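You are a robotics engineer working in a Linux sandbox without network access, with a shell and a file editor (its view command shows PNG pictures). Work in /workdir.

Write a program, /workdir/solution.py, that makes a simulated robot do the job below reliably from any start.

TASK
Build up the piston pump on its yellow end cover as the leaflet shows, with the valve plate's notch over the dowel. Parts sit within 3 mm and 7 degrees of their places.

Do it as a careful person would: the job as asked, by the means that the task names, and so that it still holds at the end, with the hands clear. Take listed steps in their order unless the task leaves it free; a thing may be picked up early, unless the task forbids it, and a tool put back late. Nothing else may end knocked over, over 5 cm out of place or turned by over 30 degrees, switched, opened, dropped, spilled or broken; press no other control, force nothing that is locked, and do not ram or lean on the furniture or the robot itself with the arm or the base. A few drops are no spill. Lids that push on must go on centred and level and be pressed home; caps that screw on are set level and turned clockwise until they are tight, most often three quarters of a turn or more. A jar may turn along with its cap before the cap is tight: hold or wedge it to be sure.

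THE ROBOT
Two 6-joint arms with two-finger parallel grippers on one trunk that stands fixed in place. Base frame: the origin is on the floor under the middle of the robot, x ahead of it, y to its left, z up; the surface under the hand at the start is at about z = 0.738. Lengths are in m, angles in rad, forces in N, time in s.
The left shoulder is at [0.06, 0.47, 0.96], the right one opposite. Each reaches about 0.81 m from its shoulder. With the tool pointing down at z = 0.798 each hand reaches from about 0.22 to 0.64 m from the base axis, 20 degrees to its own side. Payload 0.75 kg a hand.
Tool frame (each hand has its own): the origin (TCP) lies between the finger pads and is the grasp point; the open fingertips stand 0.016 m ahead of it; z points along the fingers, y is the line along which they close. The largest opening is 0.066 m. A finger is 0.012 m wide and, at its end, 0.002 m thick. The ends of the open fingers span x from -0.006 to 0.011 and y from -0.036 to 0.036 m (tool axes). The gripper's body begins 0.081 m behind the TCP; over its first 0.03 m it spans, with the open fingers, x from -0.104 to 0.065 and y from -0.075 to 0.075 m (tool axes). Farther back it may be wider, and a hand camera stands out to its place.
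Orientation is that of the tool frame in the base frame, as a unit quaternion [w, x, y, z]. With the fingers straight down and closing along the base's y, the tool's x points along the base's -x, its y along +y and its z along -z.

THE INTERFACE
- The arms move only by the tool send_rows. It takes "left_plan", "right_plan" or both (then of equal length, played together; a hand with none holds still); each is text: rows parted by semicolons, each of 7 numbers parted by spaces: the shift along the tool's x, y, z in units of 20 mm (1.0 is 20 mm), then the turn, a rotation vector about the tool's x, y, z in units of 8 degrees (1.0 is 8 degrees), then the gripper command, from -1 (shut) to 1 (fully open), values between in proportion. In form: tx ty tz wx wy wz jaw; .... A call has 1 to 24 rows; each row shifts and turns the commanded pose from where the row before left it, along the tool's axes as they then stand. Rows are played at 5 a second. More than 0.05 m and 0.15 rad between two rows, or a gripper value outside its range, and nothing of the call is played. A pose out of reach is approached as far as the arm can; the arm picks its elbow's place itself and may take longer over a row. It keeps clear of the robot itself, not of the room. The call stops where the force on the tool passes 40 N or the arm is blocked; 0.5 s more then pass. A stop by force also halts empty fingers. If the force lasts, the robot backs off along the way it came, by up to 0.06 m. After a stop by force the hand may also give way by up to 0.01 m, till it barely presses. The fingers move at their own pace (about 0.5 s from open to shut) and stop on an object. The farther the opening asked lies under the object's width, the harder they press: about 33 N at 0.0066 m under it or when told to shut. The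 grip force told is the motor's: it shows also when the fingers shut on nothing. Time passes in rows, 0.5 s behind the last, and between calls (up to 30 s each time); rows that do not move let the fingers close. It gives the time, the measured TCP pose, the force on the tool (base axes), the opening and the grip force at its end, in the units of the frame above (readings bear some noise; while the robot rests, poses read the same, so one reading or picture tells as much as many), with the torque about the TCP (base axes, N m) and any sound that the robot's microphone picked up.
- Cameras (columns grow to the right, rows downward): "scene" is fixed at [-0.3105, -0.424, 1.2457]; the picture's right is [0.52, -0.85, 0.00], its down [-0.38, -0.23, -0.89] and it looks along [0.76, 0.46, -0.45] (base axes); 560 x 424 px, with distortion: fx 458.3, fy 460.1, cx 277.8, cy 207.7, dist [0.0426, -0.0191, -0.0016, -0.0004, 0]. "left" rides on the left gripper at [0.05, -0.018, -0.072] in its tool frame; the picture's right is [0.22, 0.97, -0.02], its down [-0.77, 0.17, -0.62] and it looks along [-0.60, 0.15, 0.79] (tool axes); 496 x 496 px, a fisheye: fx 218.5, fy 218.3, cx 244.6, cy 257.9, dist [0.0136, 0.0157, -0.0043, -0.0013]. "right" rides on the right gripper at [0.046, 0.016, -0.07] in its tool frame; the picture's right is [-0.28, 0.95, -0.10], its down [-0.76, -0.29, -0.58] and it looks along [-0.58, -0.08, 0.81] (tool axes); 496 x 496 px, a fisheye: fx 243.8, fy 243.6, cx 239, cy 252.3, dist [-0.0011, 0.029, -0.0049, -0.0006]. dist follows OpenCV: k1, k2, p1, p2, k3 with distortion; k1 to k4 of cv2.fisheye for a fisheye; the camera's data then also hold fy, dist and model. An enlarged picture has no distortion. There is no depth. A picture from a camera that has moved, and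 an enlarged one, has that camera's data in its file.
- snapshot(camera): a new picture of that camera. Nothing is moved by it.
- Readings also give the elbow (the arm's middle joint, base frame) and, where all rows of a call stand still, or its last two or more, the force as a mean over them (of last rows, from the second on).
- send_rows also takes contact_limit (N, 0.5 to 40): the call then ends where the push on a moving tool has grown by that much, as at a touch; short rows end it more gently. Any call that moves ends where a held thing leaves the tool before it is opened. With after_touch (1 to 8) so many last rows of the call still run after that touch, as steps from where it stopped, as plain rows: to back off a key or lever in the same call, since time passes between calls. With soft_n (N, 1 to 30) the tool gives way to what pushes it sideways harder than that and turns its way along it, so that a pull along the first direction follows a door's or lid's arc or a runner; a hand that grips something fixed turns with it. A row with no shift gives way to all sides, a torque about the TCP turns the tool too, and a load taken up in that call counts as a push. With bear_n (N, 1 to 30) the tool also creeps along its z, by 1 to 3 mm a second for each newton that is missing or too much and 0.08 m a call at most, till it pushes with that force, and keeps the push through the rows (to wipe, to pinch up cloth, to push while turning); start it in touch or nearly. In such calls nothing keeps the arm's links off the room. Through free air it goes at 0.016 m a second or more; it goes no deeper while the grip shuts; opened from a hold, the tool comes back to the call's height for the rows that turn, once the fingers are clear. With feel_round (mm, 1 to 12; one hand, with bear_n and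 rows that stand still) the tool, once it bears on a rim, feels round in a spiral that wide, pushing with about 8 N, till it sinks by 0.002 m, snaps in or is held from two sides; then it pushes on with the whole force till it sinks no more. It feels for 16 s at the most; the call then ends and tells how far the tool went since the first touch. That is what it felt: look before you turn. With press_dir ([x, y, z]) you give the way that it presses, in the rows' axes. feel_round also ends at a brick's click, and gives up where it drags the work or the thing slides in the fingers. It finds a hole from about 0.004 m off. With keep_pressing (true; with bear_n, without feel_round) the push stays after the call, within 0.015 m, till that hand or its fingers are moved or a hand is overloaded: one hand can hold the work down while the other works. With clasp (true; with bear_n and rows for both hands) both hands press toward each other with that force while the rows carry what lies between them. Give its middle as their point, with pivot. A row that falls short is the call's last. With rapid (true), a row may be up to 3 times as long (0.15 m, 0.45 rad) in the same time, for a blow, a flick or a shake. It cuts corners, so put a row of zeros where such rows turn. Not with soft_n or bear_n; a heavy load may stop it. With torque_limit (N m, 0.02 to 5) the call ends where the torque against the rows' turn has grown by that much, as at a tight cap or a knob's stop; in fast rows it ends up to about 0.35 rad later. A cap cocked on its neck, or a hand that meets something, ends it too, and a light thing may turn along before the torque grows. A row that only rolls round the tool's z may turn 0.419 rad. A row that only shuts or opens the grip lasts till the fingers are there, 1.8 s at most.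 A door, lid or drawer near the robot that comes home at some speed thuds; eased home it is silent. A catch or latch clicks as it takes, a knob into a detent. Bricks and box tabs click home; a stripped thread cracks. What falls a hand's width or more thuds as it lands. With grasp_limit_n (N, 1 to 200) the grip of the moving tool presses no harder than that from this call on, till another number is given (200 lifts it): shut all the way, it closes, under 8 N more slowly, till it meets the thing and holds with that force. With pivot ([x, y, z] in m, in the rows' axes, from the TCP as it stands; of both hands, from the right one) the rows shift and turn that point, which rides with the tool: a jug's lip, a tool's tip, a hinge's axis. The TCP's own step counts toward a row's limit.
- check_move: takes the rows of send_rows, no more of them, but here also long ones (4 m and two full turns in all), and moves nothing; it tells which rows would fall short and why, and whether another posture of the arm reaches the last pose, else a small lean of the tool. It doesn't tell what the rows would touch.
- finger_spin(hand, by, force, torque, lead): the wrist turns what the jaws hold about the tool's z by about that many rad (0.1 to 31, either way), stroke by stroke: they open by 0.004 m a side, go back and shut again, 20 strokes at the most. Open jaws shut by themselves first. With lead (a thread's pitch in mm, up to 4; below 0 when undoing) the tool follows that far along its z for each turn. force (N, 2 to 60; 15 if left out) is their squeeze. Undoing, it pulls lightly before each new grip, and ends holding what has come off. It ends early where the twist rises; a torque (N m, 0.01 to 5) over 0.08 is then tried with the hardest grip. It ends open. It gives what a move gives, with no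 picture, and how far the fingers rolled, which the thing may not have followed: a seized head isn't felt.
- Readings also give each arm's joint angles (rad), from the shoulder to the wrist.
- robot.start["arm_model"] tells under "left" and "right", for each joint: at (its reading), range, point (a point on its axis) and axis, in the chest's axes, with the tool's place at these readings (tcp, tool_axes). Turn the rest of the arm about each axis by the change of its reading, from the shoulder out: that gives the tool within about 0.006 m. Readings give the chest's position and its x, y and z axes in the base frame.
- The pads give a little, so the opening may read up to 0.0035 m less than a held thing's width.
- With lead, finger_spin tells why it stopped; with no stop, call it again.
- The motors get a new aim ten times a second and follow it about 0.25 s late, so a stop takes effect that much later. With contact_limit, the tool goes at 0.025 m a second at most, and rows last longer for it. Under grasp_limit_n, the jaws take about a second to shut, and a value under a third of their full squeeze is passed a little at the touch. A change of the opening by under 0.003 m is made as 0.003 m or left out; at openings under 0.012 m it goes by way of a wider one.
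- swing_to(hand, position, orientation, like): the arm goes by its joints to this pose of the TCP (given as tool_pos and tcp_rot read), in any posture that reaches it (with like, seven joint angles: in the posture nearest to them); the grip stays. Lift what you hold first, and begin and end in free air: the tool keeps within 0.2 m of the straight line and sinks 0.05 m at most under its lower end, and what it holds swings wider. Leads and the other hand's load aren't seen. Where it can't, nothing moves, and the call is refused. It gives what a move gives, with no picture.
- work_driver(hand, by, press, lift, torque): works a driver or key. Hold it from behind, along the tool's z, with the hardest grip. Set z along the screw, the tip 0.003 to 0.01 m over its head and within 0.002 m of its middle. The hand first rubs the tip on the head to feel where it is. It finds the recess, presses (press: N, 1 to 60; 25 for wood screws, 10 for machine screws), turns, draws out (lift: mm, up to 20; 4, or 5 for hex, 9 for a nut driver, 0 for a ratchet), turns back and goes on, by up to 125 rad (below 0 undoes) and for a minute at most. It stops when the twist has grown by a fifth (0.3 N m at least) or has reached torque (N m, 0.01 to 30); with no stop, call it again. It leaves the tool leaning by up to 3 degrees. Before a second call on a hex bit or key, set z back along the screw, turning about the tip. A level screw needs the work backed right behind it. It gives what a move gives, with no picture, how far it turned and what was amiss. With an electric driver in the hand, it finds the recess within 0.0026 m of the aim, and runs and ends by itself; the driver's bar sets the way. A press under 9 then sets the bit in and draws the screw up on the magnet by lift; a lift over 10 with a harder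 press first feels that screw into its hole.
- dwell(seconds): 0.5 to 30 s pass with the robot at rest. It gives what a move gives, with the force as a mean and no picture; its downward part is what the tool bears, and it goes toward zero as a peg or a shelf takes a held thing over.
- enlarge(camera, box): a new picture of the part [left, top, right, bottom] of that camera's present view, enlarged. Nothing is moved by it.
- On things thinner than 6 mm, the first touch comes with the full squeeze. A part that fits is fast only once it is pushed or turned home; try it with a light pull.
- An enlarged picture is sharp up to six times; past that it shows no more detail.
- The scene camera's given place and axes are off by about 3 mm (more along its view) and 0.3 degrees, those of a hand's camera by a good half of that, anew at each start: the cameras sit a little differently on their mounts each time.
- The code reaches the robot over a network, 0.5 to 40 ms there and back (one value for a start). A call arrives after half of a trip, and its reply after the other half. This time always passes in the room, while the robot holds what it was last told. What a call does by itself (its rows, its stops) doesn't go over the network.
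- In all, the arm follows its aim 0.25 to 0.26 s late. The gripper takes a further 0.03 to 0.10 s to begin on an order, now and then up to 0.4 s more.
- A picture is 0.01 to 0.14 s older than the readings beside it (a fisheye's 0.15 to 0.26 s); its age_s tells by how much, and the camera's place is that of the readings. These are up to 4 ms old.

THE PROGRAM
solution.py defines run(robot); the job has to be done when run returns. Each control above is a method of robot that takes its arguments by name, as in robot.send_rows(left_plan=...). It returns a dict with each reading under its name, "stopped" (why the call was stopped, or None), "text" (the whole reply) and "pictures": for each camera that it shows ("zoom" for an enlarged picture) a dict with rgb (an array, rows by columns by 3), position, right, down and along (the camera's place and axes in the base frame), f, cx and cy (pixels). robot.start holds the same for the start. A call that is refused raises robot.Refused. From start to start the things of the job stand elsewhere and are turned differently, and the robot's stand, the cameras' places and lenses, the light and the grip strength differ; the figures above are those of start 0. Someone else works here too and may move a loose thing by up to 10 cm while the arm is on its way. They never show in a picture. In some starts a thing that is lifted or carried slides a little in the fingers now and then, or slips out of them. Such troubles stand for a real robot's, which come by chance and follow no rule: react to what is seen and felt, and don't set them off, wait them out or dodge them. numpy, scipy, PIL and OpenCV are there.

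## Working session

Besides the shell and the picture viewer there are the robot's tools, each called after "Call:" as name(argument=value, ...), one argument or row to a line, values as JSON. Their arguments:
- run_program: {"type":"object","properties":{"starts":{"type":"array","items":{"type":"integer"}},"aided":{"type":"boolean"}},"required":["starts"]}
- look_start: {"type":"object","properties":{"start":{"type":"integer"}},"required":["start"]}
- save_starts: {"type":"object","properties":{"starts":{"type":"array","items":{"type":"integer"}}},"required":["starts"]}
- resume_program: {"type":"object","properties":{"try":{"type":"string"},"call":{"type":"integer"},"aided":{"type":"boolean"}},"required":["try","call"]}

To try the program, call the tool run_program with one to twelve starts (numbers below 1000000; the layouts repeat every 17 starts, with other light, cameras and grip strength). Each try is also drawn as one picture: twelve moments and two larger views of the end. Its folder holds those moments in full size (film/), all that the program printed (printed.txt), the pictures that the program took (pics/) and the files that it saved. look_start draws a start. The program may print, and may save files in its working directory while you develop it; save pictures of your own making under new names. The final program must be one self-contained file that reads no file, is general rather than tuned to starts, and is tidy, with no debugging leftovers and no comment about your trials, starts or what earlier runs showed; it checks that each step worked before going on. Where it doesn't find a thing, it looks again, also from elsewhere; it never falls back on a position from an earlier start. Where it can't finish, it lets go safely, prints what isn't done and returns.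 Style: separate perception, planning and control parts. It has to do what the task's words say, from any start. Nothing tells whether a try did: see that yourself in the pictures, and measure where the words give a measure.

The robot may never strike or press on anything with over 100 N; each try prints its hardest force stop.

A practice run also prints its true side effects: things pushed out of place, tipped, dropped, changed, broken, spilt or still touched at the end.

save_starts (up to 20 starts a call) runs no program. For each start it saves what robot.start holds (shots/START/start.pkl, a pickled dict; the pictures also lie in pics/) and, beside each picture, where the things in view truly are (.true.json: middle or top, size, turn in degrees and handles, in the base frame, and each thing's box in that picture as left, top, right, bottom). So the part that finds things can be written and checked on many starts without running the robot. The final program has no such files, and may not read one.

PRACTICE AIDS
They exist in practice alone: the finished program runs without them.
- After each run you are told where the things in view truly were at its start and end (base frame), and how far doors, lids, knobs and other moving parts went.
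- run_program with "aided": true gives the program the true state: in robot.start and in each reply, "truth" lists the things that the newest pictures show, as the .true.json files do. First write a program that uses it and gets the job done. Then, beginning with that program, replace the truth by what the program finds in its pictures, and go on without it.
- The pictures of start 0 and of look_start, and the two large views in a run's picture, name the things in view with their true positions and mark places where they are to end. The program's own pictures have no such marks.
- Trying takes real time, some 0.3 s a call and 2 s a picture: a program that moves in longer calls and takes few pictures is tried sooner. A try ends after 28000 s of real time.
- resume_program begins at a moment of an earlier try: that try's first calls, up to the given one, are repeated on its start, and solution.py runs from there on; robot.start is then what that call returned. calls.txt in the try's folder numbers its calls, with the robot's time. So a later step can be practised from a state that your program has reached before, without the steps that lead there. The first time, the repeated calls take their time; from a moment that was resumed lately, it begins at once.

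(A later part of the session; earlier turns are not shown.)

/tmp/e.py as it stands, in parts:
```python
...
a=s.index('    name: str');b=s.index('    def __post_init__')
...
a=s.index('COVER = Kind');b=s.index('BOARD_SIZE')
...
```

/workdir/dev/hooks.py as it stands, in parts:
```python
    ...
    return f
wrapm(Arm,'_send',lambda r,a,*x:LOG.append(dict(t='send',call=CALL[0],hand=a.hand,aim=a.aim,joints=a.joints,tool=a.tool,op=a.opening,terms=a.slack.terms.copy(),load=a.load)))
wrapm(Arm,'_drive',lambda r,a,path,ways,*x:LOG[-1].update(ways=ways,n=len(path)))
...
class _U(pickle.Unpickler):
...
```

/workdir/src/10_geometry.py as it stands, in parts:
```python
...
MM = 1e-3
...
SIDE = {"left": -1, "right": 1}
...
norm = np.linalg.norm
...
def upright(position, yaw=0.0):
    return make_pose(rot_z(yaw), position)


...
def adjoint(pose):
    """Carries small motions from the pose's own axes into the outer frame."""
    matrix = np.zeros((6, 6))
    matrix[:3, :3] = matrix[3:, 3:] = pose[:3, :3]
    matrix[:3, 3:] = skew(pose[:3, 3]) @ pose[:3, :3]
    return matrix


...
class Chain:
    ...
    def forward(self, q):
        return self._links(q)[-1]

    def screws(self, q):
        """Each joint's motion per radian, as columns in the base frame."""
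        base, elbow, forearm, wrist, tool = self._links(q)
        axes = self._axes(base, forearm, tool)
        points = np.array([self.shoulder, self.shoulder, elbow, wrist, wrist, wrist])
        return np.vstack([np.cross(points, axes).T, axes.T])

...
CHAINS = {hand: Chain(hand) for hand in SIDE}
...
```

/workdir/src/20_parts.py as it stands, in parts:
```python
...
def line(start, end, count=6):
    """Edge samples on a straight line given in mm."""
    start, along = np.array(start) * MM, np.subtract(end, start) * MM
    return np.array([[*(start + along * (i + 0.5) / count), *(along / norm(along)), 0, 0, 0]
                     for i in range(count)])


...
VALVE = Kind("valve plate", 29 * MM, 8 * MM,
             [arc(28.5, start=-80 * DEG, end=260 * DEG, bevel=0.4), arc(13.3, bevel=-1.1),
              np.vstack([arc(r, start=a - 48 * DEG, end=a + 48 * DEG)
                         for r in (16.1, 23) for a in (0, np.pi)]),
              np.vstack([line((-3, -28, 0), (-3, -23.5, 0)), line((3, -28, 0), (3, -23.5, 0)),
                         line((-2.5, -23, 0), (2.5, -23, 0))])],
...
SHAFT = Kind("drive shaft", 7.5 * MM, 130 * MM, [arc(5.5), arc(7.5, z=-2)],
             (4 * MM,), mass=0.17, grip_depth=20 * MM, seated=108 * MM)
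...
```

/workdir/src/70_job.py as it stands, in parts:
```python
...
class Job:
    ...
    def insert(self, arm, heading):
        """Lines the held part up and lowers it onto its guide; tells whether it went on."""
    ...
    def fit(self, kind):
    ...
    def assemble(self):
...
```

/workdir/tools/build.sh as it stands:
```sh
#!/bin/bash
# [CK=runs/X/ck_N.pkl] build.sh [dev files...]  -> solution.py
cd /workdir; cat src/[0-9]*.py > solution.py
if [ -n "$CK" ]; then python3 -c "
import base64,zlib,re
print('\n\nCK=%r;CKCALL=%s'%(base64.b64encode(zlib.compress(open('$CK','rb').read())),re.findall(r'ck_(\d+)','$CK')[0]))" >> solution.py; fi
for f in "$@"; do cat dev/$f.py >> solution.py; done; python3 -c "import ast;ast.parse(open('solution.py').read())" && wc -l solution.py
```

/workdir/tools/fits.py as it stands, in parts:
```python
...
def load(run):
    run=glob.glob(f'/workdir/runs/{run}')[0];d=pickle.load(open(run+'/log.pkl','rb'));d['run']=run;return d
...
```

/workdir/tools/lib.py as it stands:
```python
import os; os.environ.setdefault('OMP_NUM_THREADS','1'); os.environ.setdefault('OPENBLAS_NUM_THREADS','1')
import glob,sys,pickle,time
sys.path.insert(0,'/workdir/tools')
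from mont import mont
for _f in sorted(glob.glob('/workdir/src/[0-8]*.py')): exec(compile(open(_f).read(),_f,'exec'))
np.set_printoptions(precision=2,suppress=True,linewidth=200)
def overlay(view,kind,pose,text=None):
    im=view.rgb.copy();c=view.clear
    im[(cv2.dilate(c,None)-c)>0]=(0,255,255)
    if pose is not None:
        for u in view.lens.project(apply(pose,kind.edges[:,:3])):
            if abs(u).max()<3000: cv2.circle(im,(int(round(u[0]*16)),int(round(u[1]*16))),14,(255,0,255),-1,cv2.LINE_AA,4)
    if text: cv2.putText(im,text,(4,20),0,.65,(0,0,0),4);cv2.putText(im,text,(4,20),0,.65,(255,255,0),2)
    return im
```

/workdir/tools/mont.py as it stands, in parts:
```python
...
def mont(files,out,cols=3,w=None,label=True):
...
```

View /workdir/v/a.png

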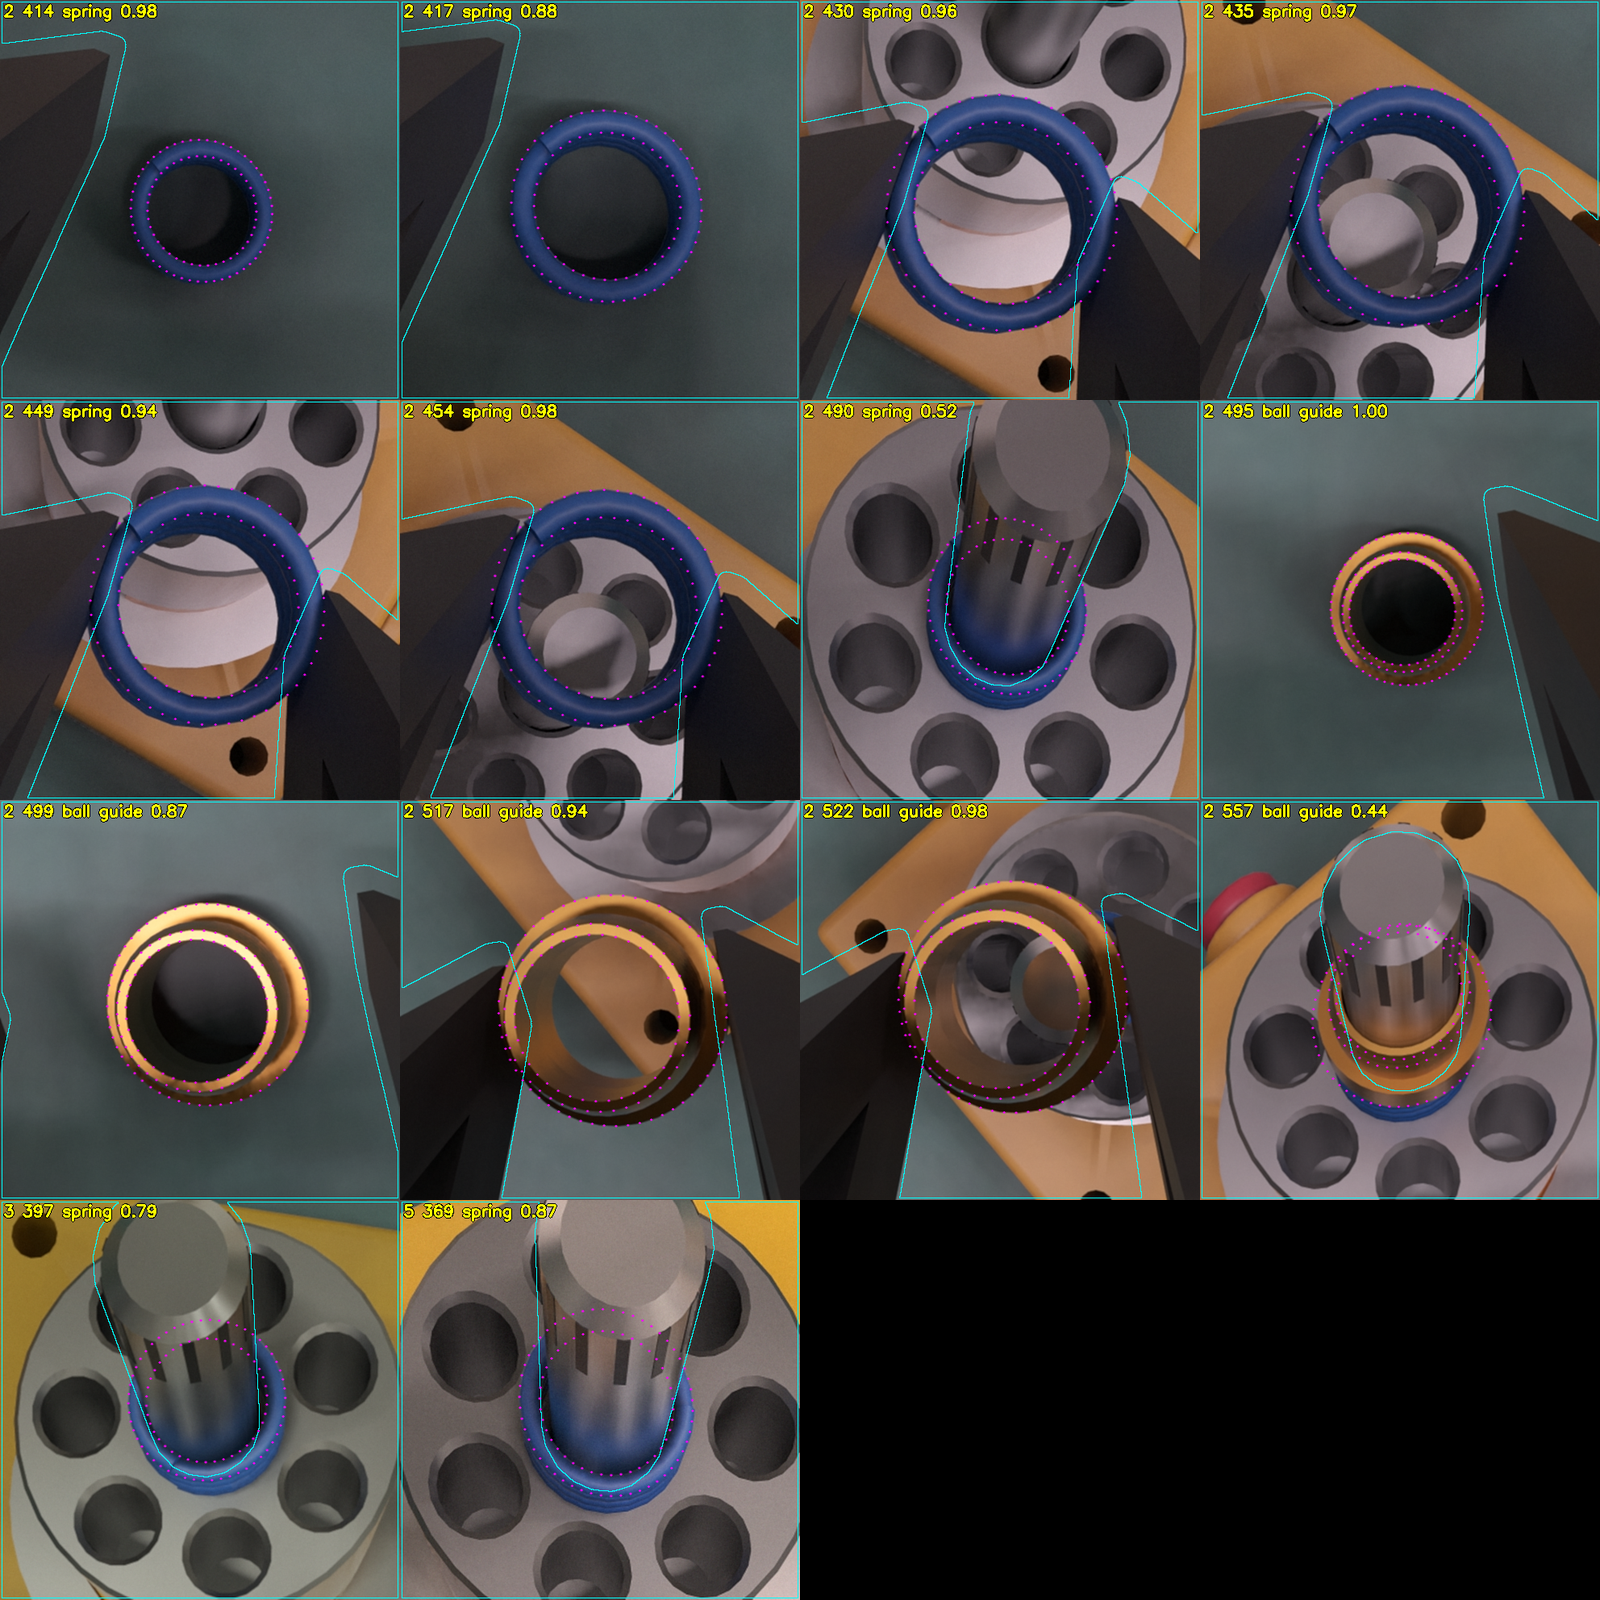

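```bash
cd /workdir && awk '$1>=192 && $1<=251' runs/013_start2/trace.txt | cut -c1-120; grep -E "INSERT" runs/013_start[35]/trace.txt
```

```text
 193  187.2   fit l valve plate q0.82 [-0.48  0.12 -0.22] [ 0.17  0.2  -0.86]
 193  187.2   HELD valve plate True [-0.34  0.22  0.8 ] [ 0.07 -0.44  0.31]
 194  187.2   fit l end cover q1.00 [-0.34  0.26 -1.08] [-0.08  0.08  0.17]
 194  187.2   rec end cover [494.55 -68.61 773.93] -140.4 dz 0.0
 195  189.1     follow [486.66 -63.45 810.59] [-1.67 -1.64  1.85]
 197  189.8   fit l valve plate q0.77 [-0.04 -0.05  0.01] [ 0.19 -0.21  0.08]
 197  189.8   HELD valve plate True [-0.17  0.13 -0.2 ] [-0.02 -0.05 -0.03]
 198  190.8     step [ 1.12 -1.15  1.29] [-0.11  0.32 -0.23] [-1.  1. -1.] [ 1.95  1.01 -0.71] 0.48
 199  191.9     step [ 1.14 -2.18  3.07] [-0.48  1.   -0.01] [0. 0. 1.] [-2.16  2.65 -9.75] 0.75
 200  193.1     step [ 0.11 -0.38  0.6 ] [-0.54  0.85  0.13] [-1.  0.  1.] [-0.32  1.53 -4.76] 0.91
 201  194.0     step [-0.99  1.02 -4.63] [-0.37  0.34  0.24] [0. 1. 0.] [-0.17 -1.04 -3.94] 0.90
 202  195.5     step [ 3.35 -2.22  3.43] [ 0.04  0.37 -0.42] [ 0.  0. -1.] [ 2.35 -5.41 20.22] 0.60
 203  196.6     step [ 1.29  1.55 -0.74] [ 0.51 -0.89 -0.33] [ 1. -1.  0.] [-2.1  -1.07 12.37] 0.87
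 204  197.8     step [ 1.41  1.   -0.13] [ 0.21 -0.18 -0.25] [ 1. -1.  1.] [ -3.84   1.79 -11.64] 0.56
 205  198.7     step [ 0.59 -0.97  3.85] [ 0.11  0.17 -0.32] [1. 0. 1.] [-1.6  -0.74 -3.97] 0.33
 206  199.8     step [ 0.1  -0.33  2.05] [ 0.04  0.35 -0.33] [0. 0. 1.] [-0.56  0.92 -6.26] 0.38
 207  200.9     step [-0.88  0.47 -0.14] [-0.07  0.38 -0.21] [0. 0. 1.] [-0.57  0.78 -4.78] 0.61
 208  202.4     step [ 0.68 -0.09 -0.82] [ 0.41 -0.29 -0.62] [ 0.  0. -1.] [ 3.78 -4.48 18.95] 0.63
 209  203.4     step [0.07 0.02 2.75] [ 0.43 -0.42 -0.55] [1. 0. 0.] [-1.35  0.09  1.63] 0.81
 210  204.5     step [-1.06  0.22 -1.02] [ 0.13  0.01 -0.25] [0. 0. 1.] [ -1.82   2.94 -11.24] 0.74
 211  205.4     step [-1.07 -0.15  0.4 ] [-0.01  0.15 -0.2 ] [-1.  0.  1.] [ 2.91  2.38 -2.63] 0.22
 212  206.3     step [-0.86 -0.95  2.93] [-0.12  0.38 -0.19] [-1.  0.  1.] [ 0.43  1.   -3.75] 0.46
 213  207.7     step [ 0.75 -2.09  2.79] [ 0.12 -0.19 -0.11] [-1.  0. -1.] [ 4.17 -3.42 16.84] 0.73
 214  208.6     step [ 0.63 -0.16  0.68] [ 0.3  -0.77 -0.08] [-1. -1.  0.] [0.3  0.56 7.25] 0.86
 215  209.7     step [-2.56  2.85 -8.59] [-0.   -0.8   0.35] [ 0. -1.  1.] [ -2.98   3.5  -12.92] 0.27
 216  211.1     step [-1.24  0.49 -1.49] [-0.49  0.66  0.2 ] [-1.  0.  1.] [ -0.65   2.4  -22.17] 0.97
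 217  212.0     step [ 1.76 -0.95  3.19] [-0.18  0.34 -0.2 ] [-1.  1. -1.] [ 3.69 -4.59  5.04] 0.46
 218  213.5     step [ 2.86 -2.03  3.48] [-0.35  1.15 -0.21] [1. 0. 1.] [-6.21  1.04 -9.76] 1.02
 219  215.4     step [ 3.83 -2.53  1.72] [-0.3   0.48 -0.18] [-1. -1. -1.] [ 7.28 -6.58 21.92] 1.91
 220  216.5     follow [489.35 -65.3  808.39] [ 2.01  0.86 -3.28]
 220  216.5 INSERT valve plate False
 221  217.9     follow [491.36 -64.44 835.11] [ 1.08 -0.78 -2.58]
 222  219.4     follow [434.97 -25.79 835.11] [5.24 2.89 0.45]
 223  220.5     follow [434.97 -25.79 814.6 ] [-0.29  0.68  1.29]
 225  221.2   fit l valve plate q0.82 [ 0.01  0.05 -0.04] [-0.96 -0.02 -0.04]
 225  221.2   HELD valve plate True [ 0.16 -0.94  0.16] [0.02 0.02 0.06]
 226  221.2   fit l end cover q1.00 [-0.03 -0.29  0.2 ] [-0.09  0.06  0.01]
 226  221.2   rec end cover [494.41 -68.36 774.04] -140.5 dz 0.1
 227  223.3     follow [486.42 -63.14 810.59] [-3.17 -3.71  3.22]
 230  224.8   fit l valve plate q0.80 [-0.02 -0.03  0.  ] [ 0.17 -0.03  0.05]
 230  224.8   HELD valve plate True [-0.03  0.16 -0.08] [-0.02 -0.03 -0.02]
 231  226.0     step [ 0.56 -0.34 -1.21] [-0.33  0.83 -0.05] [-1.  0.  1.] [ 1.52  5.43 -6.07] 0.99
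 232  227.1     step [-0.3   0.05 -0.51] [-0.55  1.07  0.3 ] [0. 1. 1.] [-1.02  1.23 -9.66] 1.27
 233  228.0     step [-0.65 -0.03 -0.96] [-0.57  0.99  0.43] [-1.  1.  1.] [ 0.43  0.31 -3.28] 1.27
 234  228.9     step [-0.27 -0.52 -0.24] [-0.69  1.13  0.41] [-1.  1.  1.] [ 0.37  0.39 -2.31] 1.24
 235  229.9     step [1.37 0.35 1.34] [ 0.17  0.08 -0.06] [ 1.  1. -1.] [ 0.56  0.14 -1.21] 1.31
 236  231.2     step [ 3.   -2.06  0.93] [ 0.32 -0.11 -0.66] [ 1.  0. -1.] [ 0.43 -2.76 14.31] 0.67
 237  232.3     step [-1.8   0.17 -4.17] [ 0.36 -0.84 -0.13] [ 1. -1.  1.] [-3.22  2.35  2.83] 0.84
 238  233.2     step [-2.51  0.08 -1.07] [ 0.17 -0.75  0.06] [-1.  0.  1.] [ 4.2   3.49 -3.93] 0.56
 239  234.2     step [-0.99 -0.14  1.67] [ 0.04 -0.44 -0.03] [-1.  0.  1.] [ 1.36  1.47 -3.71] 0.35
 240  235.5     step [-1.08  0.64 -3.32] [ 0.14 -0.6   0.08] [-1. -1.  1.] [ 3.86 -4.   17.11] 1.46
 241  236.6     step [-1.44  0.27  2.17] [-0.09 -0.43  0.08] [-1.  0.  1.] [-0.01  0.82 -6.9 ] 0.18
 242  237.7     step [-0.72  0.55  1.93] [-0.24 -0.02  0.33] [-1.  0.  1.] [ 0.34  1.2  -7.2 ] 0.20
 243  238.9     step [-0.73  0.85 -3.82] [-0.52  0.92  0.09] [0. 0. 1.] [ -2.37   1.26 -16.35] 0.99
 244  240.4     step [ 0.9   0.62 -3.89] [ 0.1  -0.04 -0.22] [ 0.  0. -1.] [ 3.34 -6.2  22.97] 0.36
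 245  241.3     step [0.86 1.13 3.5 ] [ 0.2  -0.12 -0.16] [1. 0. 0.] [-3.29 -0.03  4.88] 0.37
 246  242.4     step [0.41 1.3  1.85] [ 0.1   0.23 -0.24] [1. 0. 1.] [-2.51  1.05 -9.8 ] 0.53
 247  243.6     step [-0.88  0.74 -2.24] [-0.2   0.91 -0.36] [1. 0. 1.] [ -2.02   0.82 -15.83] 1.15
 248  244.7     step [ 1.47 -1.84  5.94] [-0.06  0.78 -0.67] [ 0.  1. -1.] [ 3.63 -4.34  3.2 ] 0.20
 249  246.4     step [ 1.48 -2.62  4.26] [-0.19  0.28 -0.02] [-1.  1. -1.] [ -3.72   4.31 -13.14] 1.55
 250  248.3     step [ 3.3  -3.49  6.7 ] [ 0.28 -0.15 -0.26] [ 0.  0. -1.] [ 3.51 -4.87 18.26] 1.23
 251  249.5     follow [487.89 -65.72 809.33] [ 1.35 -0.86  1.59]
 251  249.5 INSERT valve plate False
runs/013_start3/trace.txt: 217  190.1 INSERT valve plate True
runs/013_start3/trace.txt: 271  255.7 INSERT drive shaft True
runs/013_start3/trace.txt: 328  331.6 INSERT cylinder barrel True
runs/013_start3/trace.txt: 388  403.9 INSERT spring True
runs/013_start5/trace.txt: 180  171.0 INSERT valve plate True
runs/013_start5/trace.txt: 253  257.6 INSERT drive shaft True
runs/013_start5/trace.txt: 309  336.3 INSERT cylinder barrel True
runs/013_start5/trace.txt: 361  398.3 INSERT spring True
```

```bash
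cd /workdir && cat tools/steps.py; python3 tools/steps.py '013*'; python3 -c "import matplotlib; print(matplotlib.__version__)"; python3 - <<'E'
import sys; sys.path.insert(0,'tools')
from fits import *
np.set_printoptions(precision=1)
d=load('013_start2');prev=None
for e in d['log']:
    if e['t']=='send' and e['hand']=='left':
        if prev and 195<=e['call']<=226: print(e['call'],'daim',(e['aim']-prev['aim'])[:3]*1e3,'dq',(e['joints']-prev['joints'])[:3]*1e3,'lead',(e['aim']-e['joints'])*1e3,'F',e['terms'][:3,2]*1e3)
        prev=e
E
```

```text
from fits import *
R={}
for run in sys.argv[1].split(','):
  for run in glob.glob('/workdir/runs/'+run):
    d=load(run.split('/')[-1]);S=[e for e in d['log'] if e['t']=='send']
    for a,b in zip(S,S[1:]):
        if 'miss' in a and 'miss' in b and b['b'][2]<1.3*DEG:
            dz=(b['tool'][2,3]-b['miss'][2]-a['tool'][2,3])/MM
            if -7<dz<-1:
                da=(b['aim']-a['aim'])*1e3;dq=(b['joints']-a['joints'])*1e3;s=da-dq
                br=CHAINS[b['hand']].wrist(b['tool'])[0];m=b['miss']@rot_z(br)/MM;m0=a['miss']@rot_z(br)/MM
                R.setdefault(('tan','q1 moves' if b['ways'][0] else 'q1 idle','big' if abs(da[0])>4 else 'small'),[]).append((m0[1],m[1]))
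                R.setdefault(('rad','q2 moves' if b['ways'][1] else 'q2 idle','cross' if abs(s[1])>5 else '','q3 moves' if b['ways'][2] else 'q3 idle','cross' if abs(s[2])>5 else ''),[]).append((m0[0],m[0]))
                R.setdefault(('all',),[]).append((norm(m0[:2]),norm(m[:2])))
for k in sorted(R): A=np.array(R[k]);print(k,len(A),'before %.2f after %.2f max %.1f slope %.2f'%(*np.sqrt((A**2).mean(0)),abs(A[:,1]).max(),A[:,0]@A[:,1]/(A[:,0]@A[:,0])))
('all',) 250 before 1.14 after 1.06 max 3.8 slope 0.74
('rad', 'q2 idle', '', 'q3 idle', '') 1 before 0.57 after 1.01 max 1.0 slope 1.78
('rad', 'q2 idle', '', 'q3 idle', 'cross') 1 before 0.73 after 0.42 max 0.4 slope 0.58
('rad', 'q2 idle', '', 'q3 moves', '') 53 before 0.86 after 0.56 max 1.6 slope 0.26
('rad', 'q2 idle', '', 'q3 moves', 'cross') 23 before 0.77 after 1.37 max 3.4 slope 0.94
('rad', 'q2 idle', 'cross', 'q3 idle', 'cross') 3 before 0.43 after 0.26 max 0.4 slope -0.14
('rad', 'q2 idle', 'cross', 'q3 moves', '') 9 before 1.51 after 0.90 max 1.5 slope 0.45
('rad', 'q2 idle', 'cross', 'q3 moves', 'cross') 12 before 1.33 after 1.21 max 3.3 slope 0.30
('rad', 'q2 moves', '', 'q3 idle', '') 70 before 0.48 after 0.52 max 1.4 slope 0.50
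('rad', 'q2 moves', '', 'q3 idle', 'cross') 10 before 0.70 after 0.60 max 1.4 slope 0.13
('rad', 'q2 moves', '', 'q3 moves', '') 44 before 0.77 after 0.80 max 2.3 slope 0.67
('rad', 'q2 moves', '', 'q3 moves', 'cross') 10 before 0.88 after 0.73 max 1.4 slope -0.08
('rad', 'q2 moves', 'cross', 'q3 idle', '') 4 before 2.77 after 0.30 max 0.5 slope -0.02
('rad', 'q2 moves', 'cross', 'q3 idle', 'cross') 3 before 0.69 after 0.41 max 0.5 slope -0.47
('rad', 'q2 moves', 'cross', 'q3 moves', '') 3 before 0.64 after 2.29 max 3.8 slope -0.96
('rad', 'q2 moves', 'cross', 'q3 moves', 'cross') 4 before 2.64 after 2.32 max 3.7 slope 0.29
('tan', 'q1 idle', 'small') 137 before 0.37 after 0.48 max 1.6 slope 1.01
('tan', 'q1 moves', 'big') 26 before 1.11 after 1.11 max 2.2 slope 0.53
('tan', 'q1 moves', 'small') 87 before 0.86 after 0.67 max 2.0 slope 0.24
195 daim [ -37.7  254.5 -507.1] dq [ -27.6  255.6 -483.8] lead [ -7.4   9.4 -20.7   4.2   0.8 -11.7] F [ 2.5 12.1  7.4]
196 daim [0. 0. 0.] dq [ 0.1  0.6 -1.1] lead [ -7.5   8.9 -19.5   4.2   0.2 -11.7] F [ 2.6 12.1  7.4]
198 daim [-3.7  3.2 -3.9] dq [ -4.3   8.5 -15.4] lead [-6.9  3.6 -8.   2.  -7.2 -7.7] F [ 2.6 12.1  7.4]
199 daim [ 0.1 -3.4 40.6] dq [-0.1 -0.3 20.1] lead [ -6.6   0.5  12.4  -1.3 -10.9   0.1] F [ 2.6 12.1  7.4]
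200 daim [-1.2  0.5 15.7] dq [-0.9  0.2 19.2] lead [-6.9  0.8  8.9 -2.3 -9.9  1.9] F [ 2.6 12.1  8.6]
201 daim [ 1.3 10.2 -6.8] dq [ 0.4 11.   1.2] lead [ -5.9   0.    0.9  -2.4 -10.6   3.1] F [ 2.6 12.1  8.7]
202 daim [  2.5  -0.8 -68.6] dq [ -0.3   1.9 -66.1] lead [-3.1 -2.6 -1.6  2.4 -7.  -7.5] F [ 2.6 12.1  8.7]
203 daim [  4.  -19.7  -3.3] dq [-0.2  0.1 -1.5] lead [  1.1 -22.4  -3.4   0.3  -8.2  -3.6] F [ 2.6 12.1  8.3]
204 daim [ 3.4 -4.5 49. ] dq [-0.2 -1.  25.5] lead [  4.7 -25.9  20.1  -3.7 -14.1   5.2] F [ 2.6 12.1  8.3]
205 daim [3.  3.9 5.9] dq [3.2 0.  0.7] lead [  4.6 -22.   25.2  -3.6 -17.    5. ] F [ 2.6 12.7  8.7]
206 daim [-0.2  4.1 13.6] dq [-0.1 -0.4 17.1] lead [  4.4 -17.4  21.7  -2.3 -14.8   3.3] F [ 2.6 12.7  8.9]
207 daim [-0.   2.7 11.3] dq [-0.  -0.7 16.1] lead [  4.4 -14.1  16.9  -3.3 -12.3   5.4] F [ 2.6 12.7  8.9]
208 daim [ -0.6   2.5 -70.7] dq [  0.    1.5 -47. ] lead [  3.8 -13.   -6.8   2.1  -3.9  -7.4] F [ 2.6 12.7  8.9]
209 daim [ 1.8 -7.3  8.9] dq [0.7 0.1 0.4] lead [  4.9 -20.4   1.7   0.4  -7.   -4. ] F [ 2.6 12.7  9.4]
210 daim [-0.5 -2.2 43.1] dq [ 0.3 -1.  30.2] lead [  4.1 -21.5  14.6  -1.7 -10.    2.5] F [ 2.6 12.7  9.4]
211 daim [-6.5  3.4  2.4] dq [-0.2  0.5  3.7] lead [ -2.2 -18.7  13.3   1.2  -9.3  -4.2] F [ 2.6 12.7  9.4]
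212 daim [-1.7  3.1  6.8] dq [ 0.3 -0.3  0.4] lead [ -4.1 -15.3  19.7   0.7 -15.   -3.9] F [ 2.6 12.7  9.4]
213 daim [ -2.1   3.2 -64.7] dq [ -0.8   1.3 -47.7] lead [ -5.5 -13.4   2.8   0.8 -10.6  -3.8] F [ 2.6 12.7  9.4]
214 daim [ -1.  -11.4  -2.2] dq [-1.7  0.5 -4.6] lead [ -4.9 -25.3   5.2  -0.3 -11.5  -3. ] F [ 2.7 12.7  9.3]
215 daim [ 0.4 -7.  58.4] dq [-0.3 -2.  56.6] lead [ -4.2 -30.3   7.   -3.9  -6.9   5. ] F [ 2.7 12.7  9.3]
216 daim [-1.7 23.8 29.9] dq [ 0.  -1.3 25. ] lead [ -5.8  -5.3  11.9  -2.2 -10.4   2.8] F [ 2.7 12.9  8.9]
217 daim [ -0.2  22.3 -62.5] dq [ -1.4  17.9 -45.9] lead [-4.7 -0.8 -4.7  1.2 -5.1 -6.2] F [ 2.7 12.9  8.9]
218 daim [ 7.5 -7.7 49.7] dq [-0.1  0.6 12.4] lead [  2.9  -9.1  32.6  -4.6 -18.4   7.6] F [ 2.7 12.9  8.9]
219 daim [-10.  -31.3 -47.8] dq [ -4.   -3.8 -29.5] lead [ -3.1 -36.6  14.3 -10.   -7.3   6.1] F [ 2.7 12.9  8.9]
220 daim [ 5.3 -9.6 16.3] dq [ -0.  -10.2  11.3] lead [  2.2 -36.   19.3 -10.7 -11.1   8.4] F [ 2.7 12.9  8.9]
221 daim [ -6.8 -37.3 -43.4] dq [ -0.4 -28.3 -38.9] lead [ -4.2 -44.9  14.9  -1.  -17.7  -5.6] F [ 2.7 13.5  9. ]
222 daim [  46.9 -262.1  527.4] dq [  32.3 -274.3  520.6] lead [ 10.4 -32.6  21.7 -18.2 -13.6  24.5] F [ 2.7 13.9  8.8]
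223 daim [ 6.9 61.9 10.5] dq [11.8 28.  20.6] lead [ 5.4  1.3 11.6 -8.6 -9.2 11.1] F [ 2.9 13.9  8.9]
224 daim [0. 0. 0.] dq [-0.2 -0.1  0.4] lead [ 5.6  1.3 11.2 -8.1 -7.4 10.2] F [ 2.9 14.3  8.8]Traceback (most recent call last):
  File "<string>", line 1, in <module>
    import matplotlib; print(matplotlib.__version__)
    ^^^^^^^^^^^^^^^^^
ModuleNotFoundError: No module named 'matplotlib'
```

```bash
cd /workdir && python3 - <<'E'
s=open('dev/hooks.py').read()
s=s.replace("terms=a.slack.terms.copy(),load=a.load)))","terms=a.slack.terms.copy(),load=a.load,ft=a._ft)))\nwrapm(Arm,'_read',lambda r,a,rep:setattr(a,'_ft',np.r_[rep[a.hand+'_ft_force'],rep[a.hand+'_ft_torque']]))")
open('dev/hooks.py','w').write(s)
E
cat > dev/resume.py <<'E'
def _load(robot):
    global ROBOT
    import base64,zlib,io
    ROBOT=robot;job=JOB[0]=_U(io.BytesIO(zlib.decompress(base64.b64decode(CK)))).load();CALL[0]=CKCALL
    return job
def _run(robot):
    job=_load(robot)
    job.assemble()
E
cat > dev/x1.py <<'E'
def _run(robot):
    job=_load(robot)
    job.fit(VALVE);job.fit(SHAFT)
E
CK=runs/013_start2/ck_168.pkl tools/build.sh hooks resume x1
```

```text
1818 solution.py
```

Call:
resume_program(
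  try="013_start2",
  call=168,
)

```text
start 2: the program ran to its end; ended at 310 s after 133 calls; force stops 0; side effects: none; picture: runs/016_start2/film.png
truly, at the start (base frame, m): valve plate middle [0.36, 0.288, 0.764], turned 90.0 degrees; cylinder barrel middle [0.432, 0.316, 0.773], turned -5.0 degrees; barrel spring middle [0.604, 0.11, 0.748], turned 55.0 degrees; ball guide middle [0.366, -0.057, 0.75], turned 84.0 degrees; retainer plate middle [0.379, 0.113, 0.763], turned -82.0 degrees; drive shaft middle [0.505, -0.367, 0.811], turned -65.0 degrees; thrust plate middle [0.369, 0.201, 0.765], turned -172.0 degrees; pump piston middle [0.543, -0.187, 0.77], turned 102.0 degrees; pump piston middle [0.355, -0.375, 0.77], turned -61.0 degrees; pump piston middle [0.376, -0.282, 0.77], turned 104.0 degrees; pump piston middle [0.412, -0.46, 0.77], turned -44.0 degrees; pump piston middle [0.588, -0.105, 0.77], turned 4.0 degrees; pump piston middle [0.486, -0.183, 0.77], turned -44.0 degrees; pump piston middle [0.563, -0.237, 0.77], turned 58.0 degrees; pump end cover middle [0.491, -0.069, 0.761], turned -140.0 degrees; parts board middle [0.417, 0.206, 0.753], turned -84.0 degrees
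truly, at the end (base frame, m): valve plate middle [0.491, -0.069, 0.778], turned -141.0 degrees; cylinder barrel middle [0.432, 0.316, 0.773], turned -5.0 degrees; barrel spring middle [0.604, 0.11, 0.748], turned 55.0 degrees; ball guide middle [0.366, -0.057, 0.75], turned 84.0 degrees; retainer plate middle [0.379, 0.113, 0.763], turned -84.0 degrees; drive shaft middle [0.491, -0.068, 0.817], turned -38.0 degrees; thrust plate middle [0.369, 0.201, 0.765], turned -171.0 degrees; pump piston middle [0.543, -0.187, 0.77], turned 102.0 degrees; pump piston middle [0.355, -0.375, 0.77], turned -61.0 degrees; pump piston middle [0.376, -0.282, 0.77], turned 104.0 degrees; pump piston middle [0.412, -0.46, 0.77], turned -44.0 degrees; pump piston middle [0.588, -0.105, 0.77], turned 4.0 degrees; pump piston middle [0.486, -0.183, 0.77], turned -44.0 degrees; pump piston middle [0.563, -0.237, 0.77], turned 58.0 degrees; pump end cover middle [0.491, -0.069, 0.761], turned -140.0 degrees; piston block middle [0.477, -0.304, 0.757], turned -89.0 degrees
```

```bash
cd /workdir && cat > tools/plot.py <<'E'
import numpy as np,cv2
def scatter(x,y,c=None,title='',size=400):
    im=np.full((size,size,3),255,np.uint8);x=np.asarray(x,float);y=np.asarray(y,float)
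    f=lambda v,a:(20+(v-a.min())/(np.ptp(a)+1e-12)*(size-40))
    if x.min()<0<x.max(): cv2.line(im,(int(f(0,x)),0),(int(f(0,x)),size),(200,200,200))
    if y.min()<0<y.max(): cv2.line(im,(0,size-int(f(0,y))),(size,size-int(f(0,y))),(200,200,200))
    C={0:(150,150,150),1:(255,0,0),-1:(0,0,255),2:(0,160,0),3:(200,0,200)}
    for i in range(len(x)): cv2.circle(im,(int(f(x[i],x)),size-int(f(y[i],y))),2,C[int(c[i])] if c is not None else (0,0,0),-1)
    cv2.putText(im,'%s x %.3g..%.3g y %.3g..%.3g'%(title,x.min(),x.max(),y.min(),y.max()),(3,12),0,.42,(0,0,0),1,cv2.LINE_AA);im[:,-1]=0;im[-1]=0
    return im
E
cat > exp/ft.py <<'E'
import sys; sys.path.insert(0,'tools')
from fits import *
from plot import scatter
d=load(sys.argv[1]);ims=[]
for h in SIDE:
    S=[e for e in d['log'] if e['t']=='send' and e['hand']==h];ch=CHAINS[h]
    if len(S)<20: continue
    Q=np.array([e['joints'] for e in S]);L=np.array([e['aim']-e['joints'] for e in S])*1e3
    T=np.array([-(adjoint(upright(-ch.forward(e['joints'])[:3,3]))@ch.screws(e['joints'])).T@e['ft'] for e in S])
    dq=np.diff(Q,axis=0,prepend=Q[:1]);W=np.sign(dq)*(abs(dq)>.002)
    print(h,len(S),Q[len(S)*2//3])
    for j in (0,1,2,4): ims.append(scatter(L[:,j],T[:,j],W[:,j],'%s q%d'%(h,j+1)))
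mont(ims,'v/a.png',4)
E
python3 exp/ft.py 016_start2; grep INSERT runs/016_start2/trace.txt
```

```text
left 36 [ 0.92  1.04  0.79 -0.17  0.77 -2.71]
right 77 [0.69 0.55 1.28 0.2  0.9  2.65]
 205  197.7 INSERT valve plate True
 270  278.7 INSERT drive shaft False
 294  303.2 INSERT drive shaft True
```

View /workdir/v/a.png

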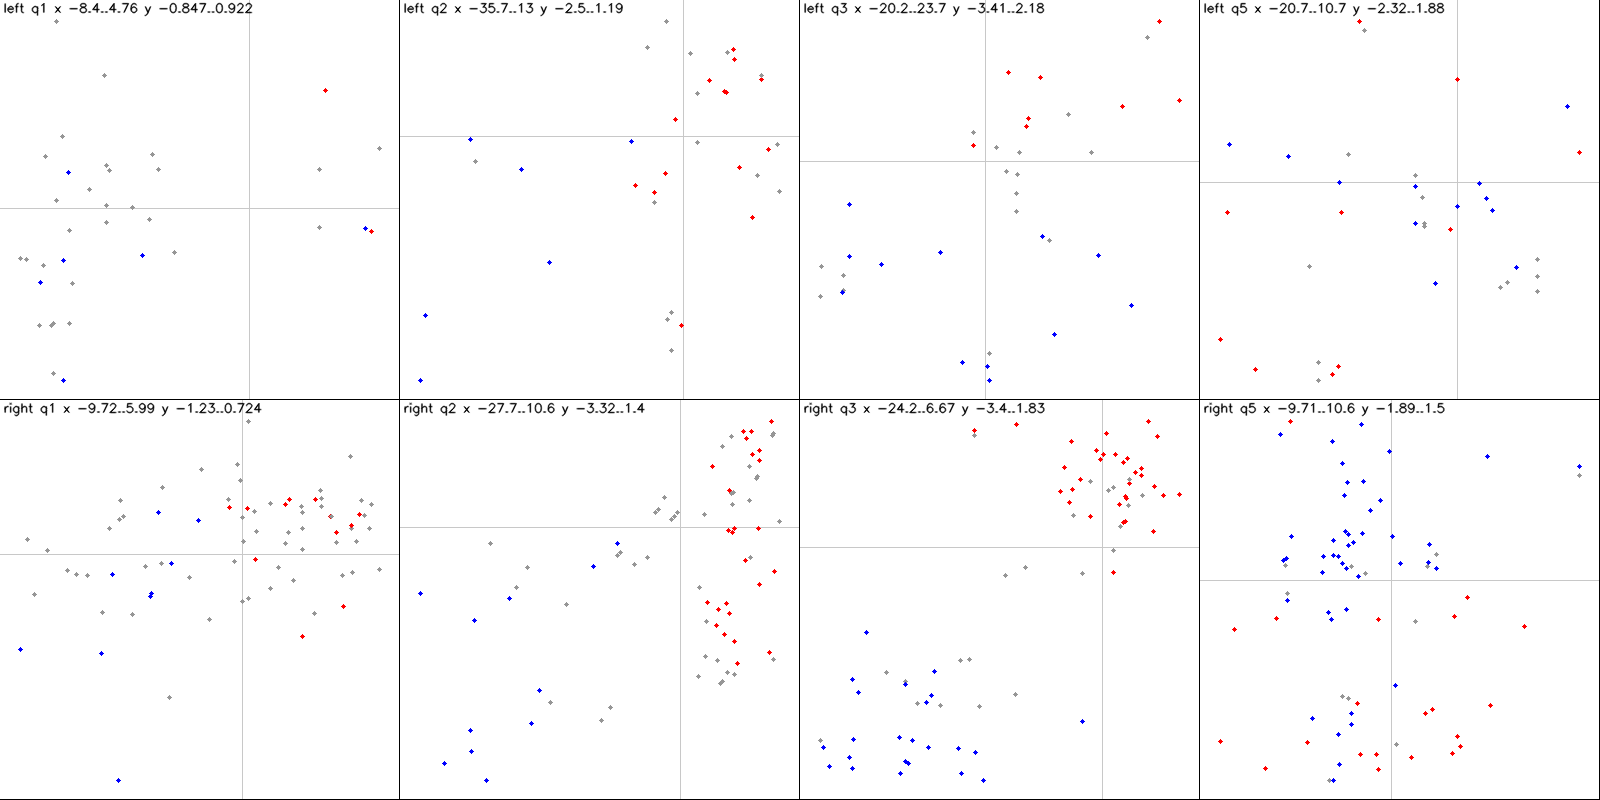

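```bash
cd /workdir && awk '$1>=240 && $1<=294' runs/016_start2/trace.txt | cut -c1-110 | grep -v " fit "; python3 - <<'E'
import sys; sys.path.insert(0,'tools')
from fits import *
R=[]
for run in glob.glob('runs/01[236]*'):
    d=load(run.split('/')[-1]);S=[e for e in d['log'] if e['t']=='send']
    for a,b in zip(S,S[1:]):
        if 'miss' in b and norm(b['miss'])<.012: R.append((b['joints'][2],*b['miss']/MM))
R=np.array(R)
for lo,hi in zip([.4,.7,.85,1,1.2,1.5,2],[.7,.85,1,1.2,1.5,2,3]):
    A=R[(R[:,0]>=lo)&(R[:,0]<hi)]
    if len(A): print(lo,hi,len(A),'lat rms %.2f z rms %.2f'%(np.sqrt((A[:,1:3]**2).sum(1).mean()),np.sqrt((A[:,3]**2).mean())))
E
```

```text
 240  248.7     follow [ 467.18 -111.59  924.88] [ 2.73 -1.44  4.58]
 242  249.4   HELD drive shaft True [-0.26  0.6  -0.13] [-0.48  0.08 -0.46]
 243  249.4   rec end cover [494.3  -69.16 774.3 ] -140.4 dz 0.2
 244  251.0     follow [490.09 -75.63 921.24] [ 0.49 -0.89  0.94]
 246  251.8   HELD drive shaft True [-0.08  0.1  -0.04] [ 0.14  0.02 -0.08]
 247  252.9     step [2.64 0.84 1.61] [-0.59  0.56 -0.29] [1. 0. 1.] [-3.56 -0.01 -4.85] 0.61
 248  254.2     step [ 0.22 -0.33 -0.1 ] [-0.63  0.49 -0.08] [1. 0. 1.] [-1.88 -0.84 -7.05] 0.80
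 249  255.2     step [-0.11 -0.43  0.65] [-0.66  0.65 -0.01] [1. 0. 1.] [-0.74 -0.17 -4.48] 0.95
 250  256.1     step [-0.74  0.4   0.33] [-0.59  0.55  0.02] [1. 1. 0.] [ 0.84  1.03 -2.97] 0.86
 251  257.0     step [-0.52  1.58  1.65] [-0.44  0.72 -0.47] [-1.  1.  0.] [ 3.71 -3.53 -2.21] 0.75
 252  258.3     step [-1.96 -1.69 -4.56] [-0.04 -0.28 -0.68] [-1.  0. -1.] [ 3.95  1.26 15.55] 0.43
 253  259.3     step [-0.14 -0.37 -0.06] [-0.1  -0.2  -0.62] [ 0.  1. -1.] [ 0.72  0.57 -5.53] 0.75
 254  260.2     step [1.54 0.77 0.65] [-0.21 -0.01 -0.63] [0. 1. 0.] [ 0.63  0.65 -2.32] 0.66
 255  261.1     step [1.76 1.12 3.65] [-0.19 -0.01 -0.64] [ 0.  0. -1.] [0.05 0.37 1.81] 0.64
 256  262.4     step [ 1.12 -0.06 -1.78] [-0.01 -0.65 -0.56] [ 0.  0. -1.] [ 0.83  0.46 13.47] 0.90
 257  263.4     step [ 1.37 -0.7   2.12] [-0.15 -0.73 -0.17] [1. 0. 0.] [-3.8   2.58  1.69] 0.77
 258  264.5     step [ 0.75 -0.78  0.09] [-0.34 -0.5  -0.03] [ 1. -1.  1.] [-4.01 -1.47 -7.42] 0.50
 259  265.4     step [-0.34 -0.09 -0.48] [-0.38 -0.42 -0.14] [1. 0. 1.] [-0.64  0.72 -3.32] 0.55
 260  266.3     step [-1.26 -0.4  -0.28] [-0.32 -0.46  0.04] [0. 0. 1.] [-0.36 -0.26 -2.51] 0.53
 261  267.8     step [0.4  1.93 1.42] [-0.17 -0.7  -0.19] [ 0.  0. -1.] [ 5.37  3.96 16.49] 1.11
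 262  269.0     step [-2.81 -1.72 -1.75] [-0.02 -0.88 -0.04] [-1. -1.  1.] [-2.32 -7.9  -5.66] 0.64
 263  269.9     step [-0.71 -0.6   1.4 ] [-0.2  -0.41 -0.16] [-1.  0.  1.] [ 1.04  0.36 -5.99] 0.38
 264  271.0     step [0.26 0.42 1.48] [-0.31  0.05 -0.23] [0. 0. 1.] [-0.26 -0.2  -6.28] 0.37
 265  271.9     step [-0.7  -0.53 -0.3 ] [-0.31  0.01 -0.23] [0. 0. 1.] [-1.16  0.14 -4.05] 0.43
 266  273.1     step [-0.37 -0.15  1.29] [-0.3   0.06 -0.27] [0. 1. 0.] [ 1.18  1.17 -3.69] 0.41
 267  274.2     step [1.11 1.26 3.34] [-0.38  0.38 -0.25] [0. 1. 0.] [ 0.07  0.79 -2.62] 0.36
 268  275.7     step [0.72 0.7  3.74] [-0.34  0.2  -0.23] [0. 1. 0.] [ 0.01  1.5  -1.02] 0.32
 269  277.6     step [1.79 1.56 2.19] [ 0.09 -0.32 -0.13] [ 0.  1. -1.] [ 3.46  2.85 16.87] 0.84
 270  278.7     follow [489.77 -74.9  919.33] [ 0.4  -0.32 -3.63]
 270  278.7 INSERT drive shaft False
 271  279.9     follow [490.16 -75.22 930.7 ] [ 0.34 -1.51 -1.85]
 272  281.2     follow [ 467.34 -111.64  930.7 ] [-0.16 -0.86  0.97]
 273  282.3     follow [ 467.34 -111.64  925.12] [-0.15 -0.05  1.15]
 275  283.0   HELD drive shaft True [-0.12  0.02 -0.06] [-0.04 -0.04  0.13]
 276  283.0   rec end cover [494.31 -68.92 774.3 ] -140.4 dz 0.1
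 277  284.8     follow [490.04 -75.49 921.26] [-0.81 -1.39  2.09]
 279  285.5   HELD drive shaft True [0.06 0.07 0.03] [ 0.02  0.02 -0.02]
 280  286.6     step [0.61 0.47 0.6 ] [-0.08  0.1  -0.31] [ 1.  1. -1.] [ 0.29  1.2  -4.01] 0.25
 281  287.8     step [2.27 1.69 1.75] [-0.38  0.76 -0.05] [1. 0. 1.] [-3.87 -2.94 -8.73] 0.61
 282  288.9     step [-0.56  0.26 -0.66] [-0.27  0.56  0.11] [1. 0. 1.] [-1.12 -0.57 -3.5 ] 0.62
 283  289.8     step [0.54 1.08 1.38] [-0.37  0.84 -0.13] [0. 0. 1.] [-0.14 -0.73 -2.73] 0.76
 284  290.7     step [-0.6   0.55  0.38] [-0.3   0.85 -0.12] [0. 0. 1.] [-0.75 -0.2  -3.  ] 0.89
 285  292.1     step [-0.59  1.27  0.81] [ 0.09  0.19 -0.71] [-1.  0. -1.] [ 8.63  0.56 17.43] 0.39
 286  293.2     step [1.33 0.59 6.5 ] [ 0.03  0.26 -0.57] [-1.  0. -1.] [ 0.92 -1.01  0.48] 0.79
 287  294.5     step [-1.52 -1.8  -2.92] [-0.    0.37 -0.34] [0. 0. 1.] [ -5.14  -3.77 -12.72] 0.94
 288  295.4     step [-0.   -0.22  1.84] [-0.09  0.76 -0.43] [0. 1. 0.] [ 1.89  1.3  -6.03] 0.82
 289  296.8     step [ 0.45 -1.25 -2.61] [ 0.    0.43 -0.38] [0. 1. 0.] [ 0.95  0.63 -3.08] 0.74
 290  297.9     step [ 0.65 -0.98 -0.54] [ 0.    0.37 -0.27] [1. 1. 0.] [-1.6   4.43 -2.95] 0.42
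 291  299.0     step [ 1.11 -0.85  0.35] [-0.03  0.31 -0.18] [1. 1. 0.] [ 1.43  0.13 -3.02] 0.53
 292  300.7     step [ 1.52 -0.33 -0.72] [-0.3   1.15 -0.23] [1. 0. 1.] [ -5.    -3.58 -12.85] 1.06
 293  302.1     step [ 1.27 -0.04  0.85] [-0.13  0.06 -0.3 ] [ 1.  1. -1.] [-1.28 -1.02 -4.8 ] 1.35
 294  303.2     step [ 0.9  -0.04  4.1 ] [-0.05 -0.15 -0.25] [1. 0. 0.] [-0.32  0.75  1.05] 0.31
 294  303.2 INSERT drive shaft True
0.7 0.85 53 lat rms 1.94 z rms 3.36
0.85 1 111 lat rms 1.30 z rms 3.10
1 1.2 215 lat rms 1.14 z rms 1.73
1.2 1.5 220 lat rms 1.19 z rms 1.80
1.5 2 106 lat rms 1.89 z rms 2.50
2 3 65 lat rms 1.37 z rms 1.28
```

```bash
cd /workdir && ls -lt exp | head -20; ls runs; for r in 009_start3 010_start3 011_start3; do echo "== $r"; [ -f runs/$r/solution.py ] && awk '/^def _run|^def exp/{p=1} p' runs/$r/solution.py | tail -25 | cut -c1-220; done
```

```text
total 80
-rw-r--r-- 1 agent agent  641 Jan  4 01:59 ft.py
-rw-r--r-- 1 agent agent 1520 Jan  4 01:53 plat.py
-rw-r--r-- 1 agent agent 1728 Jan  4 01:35 mos.py
-rw-r--r-- 1 agent agent 1885 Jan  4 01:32 prop.py
-rw-r--r-- 1 agent agent 1233 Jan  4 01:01 em3.py
-rw-r--r-- 1 agent agent 1066 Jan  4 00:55 e3.py
-rw-r--r-- 1 agent agent 1258 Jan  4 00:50 e2.py
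-rw-r--r-- 1 agent agent  991 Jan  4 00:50 fr3.py
-rw-r--r-- 1 agent agent  961 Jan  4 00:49 fr2.py
-rw-r--r-- 1 agent agent 4988 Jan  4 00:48 kin.py
-rw-r--r-- 1 agent agent  979 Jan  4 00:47 fr.py
-rw-r--r-- 1 agent agent 1191 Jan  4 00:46 em2.py
-rw-r--r-- 1 agent agent 1295 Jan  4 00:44 em.py
-rw-r--r-- 1 agent agent  550 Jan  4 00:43 init.py
-rw-r--r-- 1 agent agent 3384 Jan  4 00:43 ba.py
-rw-r--r-- 1 agent agent 6006 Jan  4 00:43 edg.py
-rw-r--r-- 1 agent agent 1288 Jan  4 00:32 errfit.py
-rw-r--r-- 1 agent agent 2242 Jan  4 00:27 e1.py
002_start0
003_start0
004_start0
004_start13
004_start4
005_start0
005_start4
006_start4
007_start13
008_start10
009_start10
009_start3
010_start10
010_start3
011_start10
011_start3
012_start0
012_start10
012_start3
012_start8
013_start1
013_start2
013_start3
013_start5
014_start1
015_start1
016_start2
== 009_start3
def _run(robot):
    j=Job(robot);a=j.arms['right'];P=np.array([.47,-.05,.90])
    j.travel(a,grip_pose(P,.007,a.chain.bearing(P)-.35,28*DEG));a.settle();say(a.joints)
    for k in range(6):
        e=np.eye(6)[k]*1e-3*(1.5 if k in(1,2) else 1)
        for s in [1]*20+[-1]*32+[1]*7:
            a._send([a.aim+s*e]);LOG[-1]['tag']=k
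== 010_start3
def _run(robot):
    j=Job(robot);a=j.arms['right'];P=np.array([.47,-.05,.93]);mode=robot.start['left_tool_pos'][1]>.25
    j.travel(a,grip_pose(P,.007,a.chain.bearing(P)-.35,28*DEG));a.settle();say(a.joints,a.rep['text'])
    for k in range(3):
        for s in [30]+[1]*45:
            T=a.chain.forward(a.aim)
            if mode: T=make_pose(to_pose(np.r_[0,0,0,np.eye(3)[k]*1e-3*s])[:3,:3]@T[:3,:3],T[:3,3])
            else: T=shifted(T,-np.eye(3)[k]*s*(2e-4 if s==1 else 5e-4))
            a._send([a.chain.solve(T)]);LOG[-1].update(tag=k,rep=a.rep,T=T)
== 011_start3
def _run(robot):
    j=Job(robot);rng=np.random.default_rng(int(abs(robot.start['left_tool_pos'][1])*1e4))
    for h in('right','left'):
      a=j.arms[h]
      for n in range(5):
        while 1:
            P=np.array([rng.uniform(.3,.55),-SIDE[h]*rng.uniform(0,.3),rng.uniform(.9,.93)]);g=grip_pose(P,.007,a.chain.bearing(P)-SIDE[h]*rng.uniform(.2,1.5),rng.uniform(15,42)*DEG)
            if j.planner.strain(h,shifted(g,.04*UP))<.8 and not(h=='right' and P[1]<-.15): break
        j.travel(a,shifted(g,.04*UP));a.settle();p=np.array([0,0,.03]);g=shifted(g,np.r_[rng.normal(0,.001,2),0])
        for z in(24,14,9,6,4,2,2,2,2,-1,-4,-7,3,13,23):
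            a.step(shifted(g,z*MM*UP),p);LOG[-1]['tag']=z
    print('\n'*2000)
```

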